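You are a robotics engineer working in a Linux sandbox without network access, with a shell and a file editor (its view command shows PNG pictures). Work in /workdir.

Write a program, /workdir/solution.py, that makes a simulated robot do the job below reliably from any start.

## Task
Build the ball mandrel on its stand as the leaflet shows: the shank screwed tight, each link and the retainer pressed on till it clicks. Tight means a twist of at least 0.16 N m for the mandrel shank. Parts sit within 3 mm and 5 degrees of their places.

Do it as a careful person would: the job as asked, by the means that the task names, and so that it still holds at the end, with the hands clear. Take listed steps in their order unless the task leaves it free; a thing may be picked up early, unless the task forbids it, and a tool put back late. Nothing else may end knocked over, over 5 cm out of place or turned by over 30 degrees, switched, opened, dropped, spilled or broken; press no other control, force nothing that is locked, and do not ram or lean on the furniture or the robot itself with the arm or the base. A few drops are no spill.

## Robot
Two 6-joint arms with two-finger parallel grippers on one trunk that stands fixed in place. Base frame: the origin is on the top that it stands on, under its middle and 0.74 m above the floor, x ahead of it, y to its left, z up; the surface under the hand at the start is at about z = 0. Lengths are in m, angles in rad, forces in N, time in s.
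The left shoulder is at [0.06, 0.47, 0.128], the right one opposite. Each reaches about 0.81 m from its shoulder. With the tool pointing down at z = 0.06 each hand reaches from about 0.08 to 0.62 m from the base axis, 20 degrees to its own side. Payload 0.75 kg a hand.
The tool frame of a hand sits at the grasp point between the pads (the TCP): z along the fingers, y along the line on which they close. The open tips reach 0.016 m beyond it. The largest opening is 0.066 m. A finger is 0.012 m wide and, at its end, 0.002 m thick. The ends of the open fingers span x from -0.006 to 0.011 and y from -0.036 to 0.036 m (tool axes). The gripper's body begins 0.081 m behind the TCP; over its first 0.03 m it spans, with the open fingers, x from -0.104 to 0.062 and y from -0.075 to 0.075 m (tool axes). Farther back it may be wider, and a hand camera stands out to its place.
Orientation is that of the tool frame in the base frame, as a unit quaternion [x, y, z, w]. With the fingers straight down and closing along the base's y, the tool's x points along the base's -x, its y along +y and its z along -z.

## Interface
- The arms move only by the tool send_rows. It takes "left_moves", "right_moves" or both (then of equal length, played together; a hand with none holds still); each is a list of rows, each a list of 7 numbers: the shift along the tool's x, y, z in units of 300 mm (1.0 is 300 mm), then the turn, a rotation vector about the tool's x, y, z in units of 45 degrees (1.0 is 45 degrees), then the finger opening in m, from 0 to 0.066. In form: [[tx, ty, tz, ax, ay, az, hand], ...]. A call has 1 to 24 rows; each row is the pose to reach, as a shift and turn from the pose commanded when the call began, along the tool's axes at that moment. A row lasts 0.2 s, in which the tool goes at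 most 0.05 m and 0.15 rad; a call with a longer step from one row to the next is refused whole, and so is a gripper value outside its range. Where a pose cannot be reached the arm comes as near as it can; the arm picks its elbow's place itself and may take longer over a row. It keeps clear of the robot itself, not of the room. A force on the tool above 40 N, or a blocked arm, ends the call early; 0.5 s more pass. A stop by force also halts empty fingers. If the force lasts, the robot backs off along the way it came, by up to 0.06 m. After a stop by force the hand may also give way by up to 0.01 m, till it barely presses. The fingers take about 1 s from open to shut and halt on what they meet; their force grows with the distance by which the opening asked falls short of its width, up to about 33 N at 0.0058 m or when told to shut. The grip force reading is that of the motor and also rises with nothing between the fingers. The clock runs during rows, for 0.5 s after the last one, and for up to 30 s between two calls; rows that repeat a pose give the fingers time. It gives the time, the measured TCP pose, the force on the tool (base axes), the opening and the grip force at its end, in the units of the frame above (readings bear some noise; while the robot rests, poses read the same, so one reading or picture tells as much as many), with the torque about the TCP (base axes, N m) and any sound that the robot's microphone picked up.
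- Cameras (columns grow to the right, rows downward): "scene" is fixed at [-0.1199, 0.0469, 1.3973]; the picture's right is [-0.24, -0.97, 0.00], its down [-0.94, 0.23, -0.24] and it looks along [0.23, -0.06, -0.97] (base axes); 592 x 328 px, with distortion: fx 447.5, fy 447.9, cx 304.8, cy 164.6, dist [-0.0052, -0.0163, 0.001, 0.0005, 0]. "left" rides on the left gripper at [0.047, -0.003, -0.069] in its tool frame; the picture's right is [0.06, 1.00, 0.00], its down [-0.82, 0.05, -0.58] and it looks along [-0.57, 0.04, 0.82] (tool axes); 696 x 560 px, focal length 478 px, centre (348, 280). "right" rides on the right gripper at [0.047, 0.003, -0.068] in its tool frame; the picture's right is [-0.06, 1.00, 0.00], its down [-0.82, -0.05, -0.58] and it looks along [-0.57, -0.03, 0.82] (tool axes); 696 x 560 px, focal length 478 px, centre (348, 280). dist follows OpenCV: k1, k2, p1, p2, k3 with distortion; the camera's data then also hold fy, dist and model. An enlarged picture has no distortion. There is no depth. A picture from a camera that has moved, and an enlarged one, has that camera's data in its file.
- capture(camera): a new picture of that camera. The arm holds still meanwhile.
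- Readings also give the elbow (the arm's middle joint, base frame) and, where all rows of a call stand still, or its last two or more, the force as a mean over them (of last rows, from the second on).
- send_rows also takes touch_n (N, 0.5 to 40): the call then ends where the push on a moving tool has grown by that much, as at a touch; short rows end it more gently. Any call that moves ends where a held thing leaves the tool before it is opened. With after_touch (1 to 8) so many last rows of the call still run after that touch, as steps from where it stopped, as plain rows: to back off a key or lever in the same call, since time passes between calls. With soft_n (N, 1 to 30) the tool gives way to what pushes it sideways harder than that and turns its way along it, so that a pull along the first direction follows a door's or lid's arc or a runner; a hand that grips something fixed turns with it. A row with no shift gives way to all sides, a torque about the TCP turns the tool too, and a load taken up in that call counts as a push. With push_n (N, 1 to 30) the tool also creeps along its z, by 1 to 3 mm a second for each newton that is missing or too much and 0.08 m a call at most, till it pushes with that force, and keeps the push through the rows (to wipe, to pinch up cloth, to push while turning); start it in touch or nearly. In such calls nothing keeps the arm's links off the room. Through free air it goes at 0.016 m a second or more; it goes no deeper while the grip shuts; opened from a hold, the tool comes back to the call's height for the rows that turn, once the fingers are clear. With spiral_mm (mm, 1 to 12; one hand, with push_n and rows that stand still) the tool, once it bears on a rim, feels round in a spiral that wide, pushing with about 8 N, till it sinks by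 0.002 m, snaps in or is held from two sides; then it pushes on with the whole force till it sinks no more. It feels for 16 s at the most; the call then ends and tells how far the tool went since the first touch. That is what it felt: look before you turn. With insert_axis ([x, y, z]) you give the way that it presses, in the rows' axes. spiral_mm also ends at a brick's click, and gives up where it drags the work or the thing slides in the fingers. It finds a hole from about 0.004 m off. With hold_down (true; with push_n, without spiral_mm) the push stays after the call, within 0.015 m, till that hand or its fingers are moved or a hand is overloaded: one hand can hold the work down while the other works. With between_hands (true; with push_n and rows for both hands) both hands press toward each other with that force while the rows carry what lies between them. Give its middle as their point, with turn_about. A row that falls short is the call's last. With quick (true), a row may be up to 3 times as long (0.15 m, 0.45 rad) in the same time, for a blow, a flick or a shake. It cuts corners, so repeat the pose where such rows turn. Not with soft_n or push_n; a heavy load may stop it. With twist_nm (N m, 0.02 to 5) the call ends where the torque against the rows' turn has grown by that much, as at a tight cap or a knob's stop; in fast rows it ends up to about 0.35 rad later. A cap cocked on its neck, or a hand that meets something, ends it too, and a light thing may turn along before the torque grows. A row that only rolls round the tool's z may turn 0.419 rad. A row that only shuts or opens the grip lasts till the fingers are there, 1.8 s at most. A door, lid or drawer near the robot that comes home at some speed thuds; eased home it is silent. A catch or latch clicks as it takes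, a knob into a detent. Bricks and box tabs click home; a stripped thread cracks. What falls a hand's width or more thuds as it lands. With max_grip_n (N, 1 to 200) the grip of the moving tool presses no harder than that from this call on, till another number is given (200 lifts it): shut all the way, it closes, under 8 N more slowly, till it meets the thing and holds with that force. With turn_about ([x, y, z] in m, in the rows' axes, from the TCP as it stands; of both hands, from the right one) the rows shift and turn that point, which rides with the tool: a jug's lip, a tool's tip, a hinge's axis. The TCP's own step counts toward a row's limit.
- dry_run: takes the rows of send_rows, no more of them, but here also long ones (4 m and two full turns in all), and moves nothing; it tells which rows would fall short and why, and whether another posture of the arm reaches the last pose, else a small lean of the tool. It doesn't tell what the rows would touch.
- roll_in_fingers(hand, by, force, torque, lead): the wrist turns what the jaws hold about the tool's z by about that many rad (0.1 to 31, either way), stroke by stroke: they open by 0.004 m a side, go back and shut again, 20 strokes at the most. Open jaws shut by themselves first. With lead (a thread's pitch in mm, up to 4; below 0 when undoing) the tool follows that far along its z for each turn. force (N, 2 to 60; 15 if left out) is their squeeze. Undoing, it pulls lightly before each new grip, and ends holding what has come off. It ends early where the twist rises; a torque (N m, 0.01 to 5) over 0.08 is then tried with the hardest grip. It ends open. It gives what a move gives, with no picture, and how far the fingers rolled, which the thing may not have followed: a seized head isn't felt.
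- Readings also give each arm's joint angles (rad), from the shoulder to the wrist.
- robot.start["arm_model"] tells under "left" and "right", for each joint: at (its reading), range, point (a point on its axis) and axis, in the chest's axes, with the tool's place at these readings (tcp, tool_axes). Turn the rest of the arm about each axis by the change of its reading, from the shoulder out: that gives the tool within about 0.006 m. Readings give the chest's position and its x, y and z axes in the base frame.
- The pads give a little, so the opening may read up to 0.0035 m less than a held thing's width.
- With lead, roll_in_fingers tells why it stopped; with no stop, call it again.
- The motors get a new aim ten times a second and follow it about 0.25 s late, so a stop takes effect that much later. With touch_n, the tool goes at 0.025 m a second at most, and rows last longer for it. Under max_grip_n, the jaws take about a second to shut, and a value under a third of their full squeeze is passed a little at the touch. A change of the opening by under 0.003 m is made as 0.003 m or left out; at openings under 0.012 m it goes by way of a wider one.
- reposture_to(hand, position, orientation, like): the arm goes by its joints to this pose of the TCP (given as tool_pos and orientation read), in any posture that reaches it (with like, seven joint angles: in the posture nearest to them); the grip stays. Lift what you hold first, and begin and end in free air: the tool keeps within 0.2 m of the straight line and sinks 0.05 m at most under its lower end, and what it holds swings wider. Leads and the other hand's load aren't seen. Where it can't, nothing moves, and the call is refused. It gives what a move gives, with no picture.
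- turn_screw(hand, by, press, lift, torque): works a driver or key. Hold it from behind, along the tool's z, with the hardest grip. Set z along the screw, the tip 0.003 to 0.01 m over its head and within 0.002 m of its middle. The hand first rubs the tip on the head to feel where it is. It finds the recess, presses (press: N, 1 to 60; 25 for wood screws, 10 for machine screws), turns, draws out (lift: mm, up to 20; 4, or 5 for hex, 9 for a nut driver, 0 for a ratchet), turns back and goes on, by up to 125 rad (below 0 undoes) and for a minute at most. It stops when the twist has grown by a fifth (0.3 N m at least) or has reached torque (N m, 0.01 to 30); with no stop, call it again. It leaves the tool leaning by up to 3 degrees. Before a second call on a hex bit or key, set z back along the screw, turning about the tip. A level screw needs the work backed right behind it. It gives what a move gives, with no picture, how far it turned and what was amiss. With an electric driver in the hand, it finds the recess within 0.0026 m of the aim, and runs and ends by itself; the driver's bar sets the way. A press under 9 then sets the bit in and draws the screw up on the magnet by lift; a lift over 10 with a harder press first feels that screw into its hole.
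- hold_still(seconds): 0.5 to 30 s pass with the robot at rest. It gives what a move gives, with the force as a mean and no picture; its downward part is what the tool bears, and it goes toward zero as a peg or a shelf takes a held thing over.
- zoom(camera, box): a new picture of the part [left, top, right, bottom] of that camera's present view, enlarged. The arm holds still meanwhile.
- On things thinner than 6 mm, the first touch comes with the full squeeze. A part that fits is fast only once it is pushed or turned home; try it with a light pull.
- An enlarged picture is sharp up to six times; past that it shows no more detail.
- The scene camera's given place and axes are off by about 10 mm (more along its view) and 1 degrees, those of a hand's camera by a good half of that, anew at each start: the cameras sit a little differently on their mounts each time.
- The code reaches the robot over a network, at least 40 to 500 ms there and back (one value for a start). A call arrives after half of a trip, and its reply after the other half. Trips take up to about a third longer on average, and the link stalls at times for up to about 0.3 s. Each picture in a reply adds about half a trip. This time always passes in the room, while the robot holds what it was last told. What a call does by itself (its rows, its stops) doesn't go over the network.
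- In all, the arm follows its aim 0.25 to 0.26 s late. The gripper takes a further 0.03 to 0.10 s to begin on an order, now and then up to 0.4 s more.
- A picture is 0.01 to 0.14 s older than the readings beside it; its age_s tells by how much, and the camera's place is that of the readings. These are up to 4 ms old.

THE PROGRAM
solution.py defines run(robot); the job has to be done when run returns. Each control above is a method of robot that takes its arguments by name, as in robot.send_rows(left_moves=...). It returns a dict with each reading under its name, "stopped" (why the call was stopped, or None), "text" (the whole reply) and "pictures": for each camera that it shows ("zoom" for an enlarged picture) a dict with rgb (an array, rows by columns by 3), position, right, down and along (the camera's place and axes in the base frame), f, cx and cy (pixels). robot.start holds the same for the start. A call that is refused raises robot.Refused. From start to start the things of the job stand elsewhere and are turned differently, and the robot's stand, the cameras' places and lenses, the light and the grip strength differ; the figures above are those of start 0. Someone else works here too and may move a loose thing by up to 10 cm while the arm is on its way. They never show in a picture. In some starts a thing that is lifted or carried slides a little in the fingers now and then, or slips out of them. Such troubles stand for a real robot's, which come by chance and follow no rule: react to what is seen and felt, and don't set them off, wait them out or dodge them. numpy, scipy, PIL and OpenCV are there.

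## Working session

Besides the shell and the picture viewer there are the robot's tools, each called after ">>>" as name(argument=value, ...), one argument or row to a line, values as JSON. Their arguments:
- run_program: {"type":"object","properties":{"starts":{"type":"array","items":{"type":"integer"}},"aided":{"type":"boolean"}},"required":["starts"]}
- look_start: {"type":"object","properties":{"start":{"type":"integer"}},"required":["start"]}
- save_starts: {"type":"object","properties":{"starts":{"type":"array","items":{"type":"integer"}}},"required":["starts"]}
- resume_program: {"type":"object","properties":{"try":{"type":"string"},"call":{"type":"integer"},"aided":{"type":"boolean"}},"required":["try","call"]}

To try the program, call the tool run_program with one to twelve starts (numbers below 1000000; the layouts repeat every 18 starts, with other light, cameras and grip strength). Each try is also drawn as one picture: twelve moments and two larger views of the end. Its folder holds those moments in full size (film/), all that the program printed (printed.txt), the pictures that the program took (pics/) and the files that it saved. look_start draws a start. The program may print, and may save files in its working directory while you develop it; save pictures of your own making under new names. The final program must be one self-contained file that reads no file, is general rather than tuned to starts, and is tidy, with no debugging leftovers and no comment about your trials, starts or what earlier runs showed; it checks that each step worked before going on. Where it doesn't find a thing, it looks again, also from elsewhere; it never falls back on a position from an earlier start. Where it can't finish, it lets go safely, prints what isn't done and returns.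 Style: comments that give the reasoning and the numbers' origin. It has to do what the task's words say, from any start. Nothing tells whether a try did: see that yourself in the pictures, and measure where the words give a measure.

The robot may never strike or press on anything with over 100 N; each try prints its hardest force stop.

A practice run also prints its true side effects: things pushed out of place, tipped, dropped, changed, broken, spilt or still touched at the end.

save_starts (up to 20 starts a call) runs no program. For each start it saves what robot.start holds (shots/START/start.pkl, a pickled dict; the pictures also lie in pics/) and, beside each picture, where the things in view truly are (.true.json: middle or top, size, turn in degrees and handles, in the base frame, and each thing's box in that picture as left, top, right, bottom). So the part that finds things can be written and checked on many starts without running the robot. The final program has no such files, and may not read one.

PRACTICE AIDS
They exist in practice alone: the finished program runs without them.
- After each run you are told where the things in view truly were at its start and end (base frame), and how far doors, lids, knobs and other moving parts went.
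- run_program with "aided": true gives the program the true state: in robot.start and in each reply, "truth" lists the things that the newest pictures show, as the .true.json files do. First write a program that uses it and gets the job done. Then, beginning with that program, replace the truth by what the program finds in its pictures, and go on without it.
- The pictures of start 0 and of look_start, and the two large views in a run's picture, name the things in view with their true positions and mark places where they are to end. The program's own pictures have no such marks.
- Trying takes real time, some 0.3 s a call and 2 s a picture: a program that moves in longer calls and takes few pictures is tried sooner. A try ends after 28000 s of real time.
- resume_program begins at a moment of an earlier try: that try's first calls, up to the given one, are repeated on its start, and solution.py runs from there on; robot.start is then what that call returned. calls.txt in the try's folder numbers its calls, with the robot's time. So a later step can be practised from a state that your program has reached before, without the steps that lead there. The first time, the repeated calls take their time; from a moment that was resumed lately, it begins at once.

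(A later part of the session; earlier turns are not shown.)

```bash
cd /workdir && sed -n 360,690p src/i_job.py; cat dev/mk.sh
```

```text
        best = max(fits, key=lambda fit: fit.score)
        return (np.linalg.solve(weight, pull), best.pose[:3, 2]) if best.score > 0.4 else None

    def inspect(self):
        """How far the top part stands over its seat: infinitely far if it isn't there."""
        stack, absent = self.room.stack, False
        part, seat = stack[-1], self.seat(len(stack) - 1)
        part.pose = frame(seat)
        upright = [frame(seat + rise * MM * UP) for rise in (0, 8, 16)]
        askew = [frame(seat + rise * MM * UP, rot(tilt * DEG * heading(way * DEG)))
                 for rise, tilt, way in product((6, 14, 21), (10, 22), range(0, 360, 45))]
        for arm in [None] + sorted(self.arms, key=lambda arm: norm(arm.pose[:3, 3] - seat)):
            if arm is None or self.watch(arm):
                # Heights are told well only from the side.
                views = self.views(seat[2] + 0.01, 45 * DEG).values()
                try:
                    found = (self.against_stack(views, part, len(stack) - 1, upright, (0.7, 0.7, 8))
                             or self.against_stack(views, part, len(stack) - 1, askew, (2, 2, 8)))
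                except Hidden:
                    continue
                absent = found is None
                if not absent:
                    offset, axis = found
                    log("  inspect", part.kind, round(np.arccos(axis[2]) / DEG), (offset / MM).round(2))  #DEV
                    part.pose = frame(seat + max(offset[2], 0) * UP)
                    if offset[2] > 4 * MM and axis[2] < np.cos(7 * DEG):
                        part.pose = frame(seat + offset, rot(swing(UP, axis)))
                    return offset[2]
        if not absent:
            raise Trouble("the %s on the stack cannot be made out" % part.kind)
        return np.inf

    # ------------------------------------------------------------ putting a part on

    def true_mouth(self, arm, expected):
        """How far the held part's mouth is, against the stack, from where the arm's joints put it."""
        views = self.views(self.top())
        self.see_held(arm, views[arm] if arm in views else arm.look())
        part = Part(arm.held.kind, arm.pose @ arm.held.pose)
        found = self.against_stack(views.values(), part, len(self.room.stack), [part.pose], (3, 3, 2), expected)
        if found is None:
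            raise Trouble("the %s cannot be made out in the fingers" % part.kind)
        offset = found[0]
        log("  mouth off", (offset / MM).round(1), "at", ((part.pose[:3, 3] + offset - self.room.stand[:3, 3] - self.top() * UP) / MM).round(1))  #DEV
        return offset

    def thread_on(self, arm, yaw):
        """Gets the held part's bore over the top of the stack, far enough to let go."""
        held, seat, handling = arm.held, self.seat(len(self.room.stack)), HANDLING[arm.held.kind]
        top, offset = self.top() - seat[2], np.zeros(3)
        entry = top - handling.free * MM
        # The chamfers catch from 2 mm off. If they don't, the aim is varied (mm), most of all along
        # the watching camera's line of sight, where the error is least well seen.
        along = unit((seat - self.other(arm).pose[:3, 3]) * [1, 1, 0])
        asides = [k * along for k in (0, 0, 2, -2, 4, -4)] + [k * np.cross(UP, along) for k in (1.5, -1.5)]
        for attempt, aside in enumerate(asides):
            for _ in range(3):
                arm.settle(carrying(held.pose, seat - offset + (top + 8 * MM) * UP, yaw), 1.5, 2, pace=0.008)
                last, offset = offset, self.true_mouth(arm, offset)
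                if norm(offset - last) < 3 * MM and abs(arm.miss(carrying(held.pose, seat, yaw))[3:5]).max() < 3 * DEG:
                    break
            # A part that is past the chamfers but rubs on the way down is pushed a second time.
            for _ in range(2):
                self.lower(arm, carrying(held.pose, seat - offset + MM * aside, yaw), entry, 4 + attempt / 2)
                mouth = self.true_mouth(arm, offset) + (arm.pose @ held.pose)[:3, 3] - seat
                # One that hangs on its rim swivels in the fingers, so the rim's highest point counts.
                rim = mouth[2] + held.shape.radius * norm((arm.pose @ held.pose)[:2, 2])
                depth = (entry - rim) / MM if norm(mouth[:2]) < 7 * MM else 0
                if depth > handling.caught:
                    return
                if depth < 2.5:
                    break
            # It has to be off the pin before the hand moves aside.
            arm.settle(shifted(arm.pose, (top - mouth[2] + 8 * MM) * UP), 3, 3, pace=0.008)
        raise Trouble("the %s does not go on" % held.kind)

    def put_on(self, arm):
        held, stack = arm.held, self.room.stack
        self.listen()
        self.park(self.other(arm))
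        for _, yaw, over, down in self.placings(arm, held.pose)[:5]:
            if self.room.go(arm, over, [down]):
                break
        else:
            raise Trouble("there is no way to the stand with the %s" % held.kind)
        log("carry", held.kind, round(yaw / DEG), round(_, 2), down.round(2))  #DEV
        arm.exit = (carrying(held.pose, self.over_stack(), yaw), arm.opening + 0.016)
        try:
            self.watch(self.other(arm), yaw)
            self.thread_on(arm, yaw)
            self.let_go(arm)
        finally:
            # Also a part that slipped out here may have landed on the pin: the next look tells.
            if arm.held is None:
                stack.append(Part(held.kind, frame(self.seat(len(stack)))))

    # ------------------------------------------------------------ screwing and pressing

    def from_above(self, height, opening, leans, tips):
        """Brings a hand down over the top part till the point tips(lean) of the tool is on the part's
        axis at that height. Far from the shoulder the hand has to lean. Gives the arm and its pose."""
        room, found = self.room, []
        part, axis = room.stack[-1], room.stand[:3, 3]

        def pose(point, yaw, lean):
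            return frame(point - tool_axes(yaw, lean) @ tips(lean), tool_axes(yaw, lean))

        for arm in self.arms:
            distances = room.gauge(arm, self.arms + room.stack)
            for yaw, lean, more in product(np.arange(0, 360, 15) * DEG, np.array(leans) * DEG, (0, 15 * DEG, 30 * DEG)):
                coming = lean + np.copysign(more, lean)
                over = arm.solve(pose(axis + (self.top() + 0.025) * UP, yaw, coming))
                down = arm.solve(pose(axis + height * UP, yaw, lean))
                if over is not None and down is not None and abs(coming) < 50 * DEG:
                    clearance = min(distances(arm.balls(joints, opening)).min() for joints in (over, down))
                    if clearance > 0.008:
                        cost = (awkwardness(down) + 3 * abs(coming) + 40 * max(0, 0.03 - clearance)
                                + 2 * norm(axis - arm.chain.shoulder) + 0.5 * (coming < 0))
                        found.append((cost, arm, yaw, lean, over, down))
        for _, arm, yaw, lean, over, down in sorted(found, key=lambda option: option[0])[:8]:
            self.park(self.other(arm))
            arm.grip = opening
            if room.go(arm, over, [down]):
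                break
        else:
            raise Trouble("there is no way to the %s from above" % part.kind)
        log("above", part.kind, arm.name, round(yaw / DEG), round(lean / DEG), round(_, 2), down.round(2))  #DEV
        arm.exit, seen = (arm.chain.forward(over), opening), part.pose
        arm.settle(shifted(arm.exit[0], -0.012 * UP), 2, 3)
        for up, level in ((8 * MM, 1.5), (0, 0.7)):
            view = arm.look()
            view.blockers += [(under.shape, under.pose) for under in room.stack[:-1]]
            fit = locate(view, part.shape, [seen], part.shape.bulk, 6 * MM, doubt((3, 3, 1.2), 2))
            log("  top", round(fit.score, 2), fmt(gap(fit.pose, part.pose))[:5]); snap("top", view, (part.shape, fit.pose))  #DEV
            seen = fit.pose if fit.score > 0.45 else seen
            goal = pose(put(seen, (height - part.pose[2, 3]) * UP), yaw, lean)
            arm.settle(shifted(goal, up * UP), level, 2, pace=0.008)
        part.pose = seen
        return arm, goal

    def take_off(self, part):
        """Lifts the top part off again, so that it is put on afresh."""
        handling, width = HANDLING[part.kind], 2 * part.shape.radius
        arm, _ = self.from_above(part.pose[2, 3] + handling.pads * MM, width + 0.016, LEANS,
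                                 lambda lean: [TIPS[0], 0, handling.depth * MM])
        self.shut_on(arm, part, width)
        arm.held = Part(part.kind, inv(arm.pose) @ part.pose)
        arm.step(np.r_[0.045 * UP, 0, 0, 0], pace=0.005)
        arm.exit = None
        self.room.stack.pop()

    def roll_range(self, arm):
        """The angles between which the hand can roll where it is."""
        distances, ends = self.room.gauge(arm, self.room.stack), []
        for way in (-1, 1):
            postures = [arm.joints]
            while abs(postures[-1][5] + 0.1 * way) < 2.75:
                ahead = postures[-1] + 0.1 * way * np.eye(6)[5]
                if distances(arm.balls(ahead)).min() < 0.012:
                    break
                postures.append(ahead)
            while len(postures) > 2 and not arm.allows([postures[-1]]):
                del postures[-2:]
            ends.append(postures[-1][5] * arm.chain.axes[5, 2])
        return sorted(ends)

    def tighten(self, arm, friction, end):
        """Turns on in small steps. Tells whether the twist came to 0.33 N m beyond the wrist's friction,
        twice what is asked for, or stayed over 0.22 N m while the pads slipped."""
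        twists = []
        while len(twists) < 25 and arm.rolled < end + 0.2:
            arm.roll(0.03, rest=2)
            twists.append(arm.twisting - friction)
            log("   twist", round(twists[-1], 2), round(arm.rolled, 3), arm.opening)  #DEV
            if twists[-1] > 0.33 or sum(twist > 0.22 for twist in twists) > 5:
                return True
            if len(twists) > 7 and max(twists[-3:]) < 0.1:
                break
        return False

    def screw(self, part):
        """Runs the shank down stroke by stroke, gripping it half way up its barrel."""
        opening = 0.056
        arm, goal = self.from_above(POST_TOP + 0.034, opening, (0,), lambda lean: TIPS[2] * UP)
        beginning, end = self.roll_range(arm)
        readings = []
        for _ in range(5):
            arm.roll(0.03, rest=2)
            readings.append(arm.twisting)
        friction = max(np.mean(readings[2:]), 0.05)
        log("screw", round(end, 2), round(beginning, 2), np.round(readings, 2))  #DEV
        home, gone = arm.rolled, 0.0
        if self.came_tight:
            # It came tight before it was down: it sits askew on the thread, and is backed out first.
            self.shut_on(arm, part, 2 * part.shape.radius)
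            arm.roll(beginning - arm.rolled, LEAD)
            arm.fingers(opening)
        # Four or five turns take it down; far more mean that the thread hasn't taken.
        while gone < 8 * 2 * np.pi:
            arm.roll(beginning - arm.rolled)
            arm.settle(frame(goal[:3, 3], rot(swing(arm.pose[:3, 2], -UP)) @ arm.pose[:3, :3]), 1.2, 3, tries=5)
            self.shut_on(arm, part, 2 * part.shape.radius)
            arm.roll(end - arm.rolled, LEAD, twist_nm=0.15)
            tight = arm.cut_short and self.tighten(arm, friction, end)
            gone += max(arm.rolled - beginning, 0.5)
            log("  stroke", round(arm.rolled, 2), fmt(gap(goal, arm.pose))[:3], round(arm.twisting, 2), tight)  #DEV
            if tight:
                self.came_tight = True
                arm.relax()
                break
            arm.fingers(opening)
        else:
            raise Trouble("the shank does not come tight")
        arm.fingers(opening)
        arm.roll(home - arm.rolled)
        self.withdraw(arm)

    def listen(self):
        for arm in self.arms:
            arm.heard = ""

    def clicked(self):
        return any(sound in arm.heard for arm in self.arms for sound in ("snap", "click"))

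    def press(self, part):
        """Pushes the top part down with the fingertips till it clicks. They bear on a link's
        collar, shut round its shaft; on the retainer's crown, shut; on a ball's face, astride the shaft."""
        ball = part.kind == "ball"
        face = part.pose[2, 3] + HANDLING[part.kind].seat * MM
        # A leaning finger bears with its lower corner.
        arm, goal = self.from_above(face + 4 * MM, 0.032, LEANS, lambda lean: TIPS + 4 * MM * np.sign(lean) * X)
        arm.fingers(0.022 if ball else 0)
        # The robot itself stops at 40 N. A link that is pushed askew stands on its rim and doesn't
        # click, so at the full force it is rocked to each side in turn.
        limit, rocks = (15, []) if ball else (35, [X, -2 * X, X, Y, -2 * Y, Y])
        for _ in range(30):
            lacking = limit - max(arm.pushing, norm(arm.wrench[:3]) - 2)
            if lacking > 1:
                arm.bear(goal, -min(lacking, 6) * UP)
            elif rocks:
                by = goal[:3, :3] @ rocks.pop(0) * [1, 1, 0]
                goal = shifted(goal, MM * by)
                arm.bear(goal, 4 * by + min(lacking, 0) * -UP)
            else:
                break
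            miss = gap(goal, arm.pose)
            log("   push", fmt(miss)[:5], round(arm.pushing, 1), arm.wrench[:3].round(1), arm.heard)  #DEV
            sunk = miss[2] - (part.pose[2, 3] - self.seat(len(self.room.stack) - 1)[2])
            if self.clicked() or arm.cut_short or sunk > 0.012 or norm(miss[:2]) > 6 * MM:
                break
        arm.relax()
        self.withdraw(arm)

    def finish(self, part):
        """Sees to it that the top part is home."""
        up = self.inspect()
        if up == np.inf:
            self.room.stack.pop()
            raise Trouble("the %s did not stay on" % part.kind)
        if part.tilt > 0:
            self.take_off(part)
            raise Trouble("the %s sat askew" % part.kind)
        if part.kind == "shank":
            self.screw(part)
            if self.inspect() > 1.5 * MM:
                raise Trouble("the shank is tight before it is down")
        elif part.kind == "ball":
            if up > 1.5 * MM:
                self.press(part)
                if self.inspect() > 2 * MM:
                    self.take_off(part)
                    raise Trouble("a ball stuck on its way down")
        else:
            # Unclicked it stands only 0.7 mm higher, so the sound has to tell.
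            if up > 2.5 * MM:
                self.listen()
            if not self.clicked():
                self.press(part)
                if self.inspect() > 2.5 * MM or not self.clicked():
                    raise Trouble("the %s does not click home" % part.kind)

    # ------------------------------------------------------------ the whole

    def clear_up(self):
        """Gets both hands empty and out of the way, as far as that can be done."""
        for action, arm in product((self.withdraw, self.put_down, self.park, self.park), self.arms):
            try:
                if action != self.put_down or arm.held is not None:
                    action(arm)
            except (Trouble, self.robot.Refused) as trouble:
                log("  clear_up:", trouble)  #DEV
                continue

    def build(self):
        stack, setbacks = self.room.stack, 0
        while self.done < len(ORDER):
            try:
                if len(stack) == self.done:
                    self.put_on(self.fetch(ORDER[self.done]))
                for arm in self.arms: checkpoint(self, "on%d" % self.done) if arm.side > 0 else 0  #DEV
                self.finish(stack[-1])
                self.done, setbacks = self.done + 1, 0
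                checkpoint(self, "done%d" % self.done)  #DEV
            except (Trouble, self.robot.Refused) as trouble:
                log("TROUBLE", trouble)  #DEV
                setbacks += 3 if isinstance(trouble, Lost) else 1
                if setbacks > 7:
                    raise
                self.clear_up()


def run(robot):
    robot = Spy(robot); _register()  #DEV
    job = Job(robot)
    try:
        job.prepare()
        checkpoint(job, "prepared")  #DEV
        job.build()
    except (Trouble, robot.Refused) as trouble:
        print("Stopped: %s. Not done: %s." % (trouble, ", ".join(ORDER[job.done:])))
    else:
        print("The mandrel is built.")
    finally: dump(robot)  #DEV
    job.clear_up()
#!/bin/bash
cd /workdir; cat src/*.py dev/harness.py "$@" > solution.py; python3 -m py_compile solution.py && echo ok
```

```bash
cd /workdir && cat > dev/final.sh <<'EOF'
#!/bin/bash
cd /workdir; cat src/*.py | grep -v '#DEV$' > tmp/final.py; python3 -m py_compile tmp/final.py && echo compiled
EOF
bash dev/final.sh; wc tmp/final.py; awk 'length > 120 {print FILENAME": "FNR": "length}' tmp/final.py; python3 -m pyflakes tmp/final.py; python3 -m flake8 --version; python3 -m pycodestyle --version; cat dev/ed.py; cat dev/harness.py | head -120; cat dev/ev.py
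```

```text
compiled
 1949 12630 98608 tmp/final.py
tmp/final.py: 1015: 122
tmp/final.py: 1126: 126
tmp/final.py: 1547: 125
tmp/final.py: 1614: 125
def sub(path, *pairs):
    s=open(path).read()
    for a,b in pairs:
        assert s.count(a)==1,(path,a,s.count(a))
        s=s.replace(a,b)
    open(path,'w').write(s)
def between(path,a,b,new):
    s=open(path).read(); assert s.count(a)==1,(a,s.count(a)); i=s.index(a); j=s.index(b,i)
    open(path,'w').write(s[:i]+new+s[j:])


# ======================= development harness (not part of the final program)
import pickle, sys, time
np.set_printoptions(precision=4, suppress=True, linewidth=200)
EVENTS=[]
def short(r): return ' | '.join(l for l in r['text'].split('\n') if not l.startswith(('left_','right_','chest','clock','left joints','right joints')))
class Spy:
    def __init__(s,robot): s._r=robot; s.start=robot.start; s.Refused=robot.Refused; s.n=0; s.truth=robot.start.get('truth'); s.last=robot.start; LOGT[0]=s
    def __getattr__(s,name):
        def call(**kw):
            s.n+=1
            r=getattr(s._r,name)(**kw)
            if r.get('truth') is not None: s.truth=r['truth']
            if 'clock' in r: s.last=r
            EVENTS.append((s.n,name,kw,{k:v for k,v in r.items()}))
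            return r
        return call
def dump(robot,**kw):
    for e in EVENTS:
        for p in e[3].get('pictures',{}).values():
            if isinstance(p['rgb'],np.ndarray): p['rgb']=None
    st=dict(robot.start); st['pictures']={k:{**p,'rgb':None} for k,p in st['pictures'].items()}
    pickle.dump(dict(start=st,events=EVENTS,**kw),open('log.pkl','wb'))
def thing(T,name,k=0): return [t for t in T if name in t['name']][k]
def checkpoint(job,name):
    robot=job.robot; job.robot=job.scene.robot=None
    for a in job.arms: a.robot=None
    pickle.dump((robot.n,job),open('ck_%s.pkl'%name,'wb'))
    job.robot=job.scene.robot=robot
    for a in job.arms: a.robot=robot
    log('checkpoint',name)
def restore(robot,path):
    class U(pickle.Unpickler):
        def find_class(s,m,n): return globals()[n] if n in globals() and isinstance(globals()[n],type) and not m.startswith(('numpy','scipy')) else super().find_class(m,n)
    import os
    st=pickle.load(open(os.path.dirname(path)+'/log.pkl','rb'))['start']
    for k,p in st['pictures'].items(): p['rgb']=np.zeros((328,592,3) if k=='scene' else (560,696,3),'u1')
    robot.start=st
    n,job=U(open(path,'rb')).load(); job.robot=job.scene.robot=robot; robot.n=n
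    for a in job.arms: a.robot=robot
    return job
import types
_m=types.ModuleType(__name__); 
def _register():
    if __name__ not in sys.modules or not hasattr(sys.modules[__name__],'Arm'):
        _m.__dict__.update(globals()); sys.modules[__name__]=_m
SHOTS=[0]
def snap(tag,view,*things):
    im=(255*(view.rgb[...,::-1]/255.)**0.7).astype('u1').copy()
    for shape,pose in things:
        sp=max(0.4e-3,7*view.depth(pose[:3,3])/view.f)
        for u in outline(view,shape,pose,sp)[1]: cv2.circle(im,tuple(np.round(u*16).astype(int)),14,(0,255,0),-1,cv2.LINE_AA,4)
    SHOTS[0]+=1; cv2.imwrite('s%03d_%s.jpg'%(SHOTS[0],tag.replace(' ','_')),im)
def true_part(t):
    kind={'mandrel ball':'ball','mandrel shank':'shank','steel mandrel link':'steel link','black mandrel link':'black link','blue ball retainer':'retainer'}.get(t['name'])
    return kind and Part(kind,resting(SHAPES[kind],t['centre'],t['yaw']*DEG,t['tilt']*DEG))
def fmt(g): return (np.asarray(g)/doubt(1,1)).round(1)
LOGT=[None]
def log(*a):
    r=LOGT[0]
    with open('log.txt','a') as f: print(('%4d %6.1f'%(r.n,r.last.get('clock',0)) if r else ''),*a,file=f)
import sys,glob,re,os
for d in sorted(glob.glob('/workdir/runs/%s*'%sys.argv[1]),key=lambda d:int(d.split('start')[1])):
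    L=open(d+'/log.txt').read().split('\n') if os.path.exists(d+'/log.txt') else []
    print('==',os.path.basename(d),'L%d'%(int(d.split('start')[1])%18),open(d+'/printed.txt').read()[-400:].strip())
    for l in L:
        if re.search(r'TROUBLE|clear_up|put down|no watch|unsettled|NOTE',l) or ('!!' in l and not re.search('heard: snap$|torque grew',l)) or ('stock' in l and '{}' not in l): print('  ',l[:150])
    print('   snaps',sum(l.count('snap') for l in L if 'heard:' in l),'insp',' '.join(re.findall(r'([-0-9.e]+) *\]',l)[0] for l in L if ' inspect ' in l),'| tw',[l.split()[3] for l in L if ' twist ' in l][-1:], 'push',[re.findall(r'\] ([0-9.]+) \[',l)[0] for l in L if ' push ' in l and 'snap' in l])
python3.13: No module named pyflakes
python3.13: No module named flake8
python3.13: No module named pycodestyle
```

```bash
cd /workdir && ls runs | tail -15; ls runs/035_start80; grep -n -A45 "^carry shank" runs/035_start80/log.txt | cut -c1-190 | head -90
```

```text
034_start77
034_start83
034_start86
035_start54
035_start67
035_start74
035_start76
035_start77
035_start78
035_start79
035_start80
035_start81
035_start82
035_start84
035_start86
calls.txt
ck_done1.pkl
ck_done2.pkl
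ck_done3.pkl
ck_done4.pkl
ck_done5.pkl
ck_done6.pkl
ck_done7.pkl
ck_on0.pkl
ck_on1.pkl
ck_on2.pkl
ck_on3.pkl
ck_on4.pkl
ck_on5.pkl
ck_on6.pkl
ck_prepared.pkl
film
film.png
log.pkl
log.txt
pics
printed.txt
s001_stand.jpg
s002_cal.jpg
s003_cal.jpg
s004_cal.jpg
s005_cal.jpg
s006_cal.jpg
s007_cal.jpg
s008_cal.jpg
s009_cal.jpg
s010_cal.jpg
s011_cal.jpg
s012_spot.jpg
s013_spot.jpg
s014_spot.jpg
s015_spot.jpg
s016_spot.jpg
s017_spot.jpg
s018_spot.jpg
s019_loose.jpg
s020_loose.jpg
s021_held.jpg
s022_held.jpg
s023_stack.jpg
s024_held.jpg
s025_stack.jpg
s026_held.jpg
s027_stack.jpg
s028_held.jpg
s029_stack.jpg
s030_stack.jpg
s031_top.jpg
s032_top.jpg
s033_stack.jpg
s034_loose.jpg
s035_loose.jpg
s036_held.jpg
s037_held.jpg
s038_stack.jpg
s039_stack.jpg
s040_held.jpg
s041_stack.jpg
s042_stack.jpg
s043_stack.jpg
s044_loose.jpg
s045_loose.jpg
s046_held.jpg
s047_held.jpg
s048_stack.jpg
s049_stack.jpg
s050_held.jpg
s051_stack.jpg
s052_held.jpg
s053_stack.jpg
s054_stack.jpg
s055_held.jpg
s056_stack.jpg
s057_stack.jpg
s058_held.jpg
s059_stack.jpg
s060_stack.jpg
s061_stack.jpg
s062_stack.jpg
s063_top.jpg
s064_top.jpg
s065_stack.jpg
s066_loose.jpg
s067_loose.jpg
s068_held.jpg
s069_held.jpg
s070_stack.jpg
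s071_stack.jpg
s072_held.jpg
s073_stack.jpg
s074_stack.jpg
s075_stack.jpg
s076_loose.jpg
s077_loose.jpg
s078_held.jpg
s079_held.jpg
s080_stack.jpg
s081_stack.jpg
s082_held.jpg
s083_stack.jpg
s084_stack.jpg
s085_stack.jpg
s086_stack.jpg
s087_top.jpg
s088_top.jpg
s089_stack.jpg
s090_loose.jpg
s091_loose.jpg
s092_held.jpg
s093_held.jpg
s094_stack.jpg
s095_stack.jpg
s096_held.jpg
s097_stack.jpg
s098_stack.jpg
s099_stack.jpg
s100_loose.jpg
s101_loose.jpg
s102_held.jpg
s103_held.jpg
s104_stack.jpg
s105_stack.jpg
s106_held.jpg
s107_stack.jpg
s108_stack.jpg
s109_stack.jpg
s110_top.jpg
s111_top.jpg
s112_stack.jpg
solution.py
```

```bash
cd /workdir && grep -A60 " carry shank" runs/035_start80/log.txt | cut -c1-170 | head -75; echo; grep -B28 -A3 "TROUBLE the ball sat" runs/035_start67/log.txt | cut -c1-170
```

```text
  70  166.9 carry shank 340 0.53 [ 1.47  0.68  1.58 -1.21  1.59  2.3 ]
  72  172.7   watch left 0.51
  76  175.5   held 0.67 [4.1 0.  7.7] slant 74.6 side 0.3 w 0.0374
  76  175.5    view 0.75 0.91 len 257 130 stack [-1.   0.3 -0.8] seen [-0.   0.1  0.1] tilt [0.8 1.2 0. ]
  76  175.5   mouth off [-0.  -0.   0.1] at [0.1 0.4 9.1]
  76  175.5      [ -0.1  -0.4 -25.1  -0.3   0.1] -0.9 -0.9
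  77  178.8      [ -0.5   0.1 -23.   -0.2   0.2] -2.1 -0.9
  78  180.3      [ -0.3   0.6 -21.    0.3   0. ] -2.7 -0.9
  79  181.9      [ -0.5   0.8 -18.2   0.7   0. ] -3.0 -0.9
  80  183.4      [ -0.6   0.1 -17.1   0.4   0.2] -3.1 -0.9
  81  184.9      [ -0.7  -0.4 -15.8   0.2   0. ] -3.2 -0.9
  82  186.4      [ -0.9  -1.3 -15.4  -0.4   0.1] -1.2 -0.9
  83  188.0      [ -0.8  -0.7 -14.9   0.2   0.1] 0.4 -0.9
  84  189.5      [ -0.9  -0.6 -14.9   0.3   0.2] 1.3 -0.9
  85  191.0      [ -0.8  -0.6 -14.9   0.2   0.1] 3.8 -0.9
  87  191.0   held 0.64 [ 4.1 -0.   7.7] slant 74.6 side 0.3 w 0.0374
  87  191.0    view 0.82 0.85 len 220 192 stack [-2.3  0.9 -1.5] seen [0.2 1.5 0.1] tilt [1.9 0.8 0. ]
  87  191.0   mouth off [-0.3  0.5 -0.2] at [ 0.6  1.1 -1.4]
  93  198.2   held 0.65 [4.  0.  7.7] slant 74.5 side 0.2 w 0.0374
  93  198.2    view 0.74 0.88 len 257 106 stack [-2.3  1.3 -1.3] seen [-0.  -0.2  0.7] tilt [-1.7  2.4 -0. ]
  93  198.2   mouth off [-0.1 -0.3  0.6] at [-0.2 -0.9  7.4]
  93  198.2      [  0.2   0.9 -23.4   0.6  -0. ] -12.2 -12.2
  94  201.6      [ -0.4  -0.4 -25.3  -0.1   0.4] -9.2 -9.2
  95  203.1      [ -0.5  -0.6 -25.7  -0.3   0.4] -8.2 -8.2
  96  204.6      [ -0.3  -0.5 -25.7  -0.3   0.3] -8.2 -8.2
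  97  206.2      [ -0.2  -0.2 -25.4  -0.3   0.2] -5.7 -5.7
  98  207.7      [  0.   -0.1 -25.2  -0.1  -0.1] -4.5 -4.5
  99  209.2      [ -0.2  -0.7 -24.8  -0.5  -0.1] -2.3 -2.3
 100  210.7      [ -0.    0.  -21.3   0.1  -0.2] -2.0 -2.0
 101  212.2      [ -0.    0.5 -20.2  -0.   -0.1] -2.1 -2.0
 102  213.7      [ -0.1   1.  -16.1   0.5  -0.1] -2.1 -2.0
 103  215.2      [ -0.3   0.3 -14.5   0.2  -0.1] -2.1 -2.0
 104  216.7      [ -0.2   0.3 -12.7   0.2  -0.1] -2.2 -2.0
 105  218.2      [ -0.1   0.6 -11.3   0.3  -0. ] -1.8 -2.0
 106  219.8      [ 0.5  0.  -8.4  0.2 -0.1] -2.0 -2.0
 107  221.3      [ 0.3  0.1 -8.3  0.4  0.2] 1.5 -2.0
 108  222.8      [ 0.3  0.2 -8.4  0.5  0.2] 4.4 -2.0
 110  222.8   held 0.63 [4.6 0.1 7.4] slant 74.4 side 0.5 w 0.0374
 110  222.8    view 0.89 0.87 len 192 204 stack [-2.2  1.7 -0.7] seen [1.  0.8 0.2] tilt [ 1.5 -0.3  0. ]
 110  222.8   mouth off [ 0.6 -0.  -0.1] at [ 0.   0.2 -8.8]
 112  227.9 checkpoint on0
 113  227.9    view 0.92 0.86 len 152 226 stack [-2.3  1.5 -0.8] seen [0.6 1.2 7.7] tilt [ 0.7 -0.6  0. ]
 113  227.9   inspect shank 1 [-0.02 -0.    7.13]
 118  244.2 above shank right 60 0 1.01 [ 1.04  0.41  1.47  0.    1.27 -0.01]
 121  247.0   top 0.69 [-0.6 -0.  -1.9 -0.8 -0.1]
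 124  252.0   top 0.45 [-0.5  0.9 -1.  -1.   0.3]
 137  269.0 screw 2.7 -2.7 [-0.02  0.04 -0.01  0.04 -0.02]
 140  278.8   stroke 2.68 [ 0.6 -0.2 -1.9] 0.11 False
 144  290.4   stroke 2.68 [ 0.5 -0.1 -1.6] 0.05 False
 148  303.7   stroke 2.68 [ 0.3 -0.5 -1.3] 0.11 False
 152  316.2   stroke 2.69 [ 0.6 -0.3 -0.5] 0.06 False
 158  330.2   !! right stopped in row 11 (right hand): the torque grew by the amount asked; the commanded pose is now the measured one
 159  331.7    twist -0.08 0.813 0.0374
 160  333.2    twist 0.2 0.813 0.0374
 161  334.7    twist 0.24 0.845 0.0374
 162  336.3    twist 0.22 0.862 0.0374
 163  337.8    twist 0.29 0.899 0.0374
 164  339.3    twist 0.32 0.923 0.0374
 165  340.8    twist 0.29 0.953 0.0374
 166  342.4    twist 0.28 0.986 0.0374
 166  342.4   stroke 0.99 [1.  0.5 2.2] 0.33 True

 220  363.2    view 0.83 0.89 len 227 148 stack [ 4.7  2.5 -2.1] seen [-2.9 -4.4  0.4] tilt [-0.2 -0.2 -0. ]
 220  363.2   mouth off [ 0.3 -1.  -0.9] at [-0.  -2.  -0.8]
 220  363.2      [  0.    2.  -27.2  -2.6  -0.7] -5.3 -5.3
 221  366.0      [ -0.9   1.1 -27.5  -0.1   0.4] -1.5 -1.5
 222  367.2      [ -0.3   0.2 -25.7   0.2   0.4] -1.5 -1.5
 223  368.5      [  0.3   0.3 -25.8   0.3   0.1] -2.6 -1.5
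 224  369.8      [  0.2   0.2 -25.8   0.3   0.1] -0.7 -0.7
 225  371.0      [  0.2   0.2 -25.3   0.3   0.1] -0.2 -0.2
 226  372.3      [  0.3  -0.3 -25.    0.3   0.1] -0.7 -0.2
 227  373.5      [  0.    0.3 -24.8   0.5   0.2] 1.8 1.8
 228  374.8      [ -0.4  -0.6 -22.5   0.1   0.1] 0.7 1.8
 229  376.0      [ -0.8  -0.7 -22.   -0.    0.1] 0.9 1.8
 230  377.3      [  0.6  -0.6 -20.9  -0.2   0.1] 1.7 1.8
 231  378.5      [  0.6  -0.6 -20.5  -0.2   0.1] 1.9 1.9
 232  379.8      [  0.7  -0.3 -14.   -0.7  -0.3] -0.8 1.9
 233  381.1      [ -0.    1.1 -13.   -0.1  -0. ] 3.2 1.9
 234  382.3      [ -0.1   1.7 -12.5  -0.   -0.1] 4.8 1.9
 235  383.6      [ -0.1   1.7 -12.3  -0.2  -0. ] 8.4 1.9
 237  383.6   held 0.91 [ 5.9 -0.1 19.3] slant 36.5 side -1.0 w 0.0356
 237  383.6    view 0.57 0.91 len 109 170 stack [ 0.4 -1.1  1.3] seen [-0.4  1.1 -1.3] tilt [ 0. -0. -0.]
 237  383.6    view 0.78 0.9 len 162 148 stack [ 5.1  2.4 -2.4] seen [-2.5 -4.4  0.1] tilt [-0.4 -0.4 -0. ]
 237  383.6   mouth off [ 0.6 -0.2 -2.3] at [ -0.4   1.  -17.3]
 240  389.8 checkpoint on1
 241  389.8    view 0.71 0.97 len 225 179 stack [ 4.5  1.6 -1.5] seen [-3.7 -3.3 12.2] tilt [ 7.8  2.5 -0. ]
 241  389.8   inspect ball 8 [-0.39  0.33  9.96]
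 245  400.4 above ball right 75 0 1.02 [ 1.18  0.5   1.19  0.    1.46 -0.13]
 248  402.7   top 0.9 [-0.   0.3  3.6  0.2  0.2]
 251  405.4   top 0.94 [-0.4  0.3  3.3  0.1  0.4]
 254  411.2 TROUBLE the ball sat askew
 256  415.5 put down ball [ 0.12  -0.108  0.021] 5
 258  418.4      [ -1.5   0.  -13.9   0.4   0.3] -0.2 -0.2
 259  419.6      [  0.4   0.  -13.2   0.4  -0.1] 1.2 1.2
```

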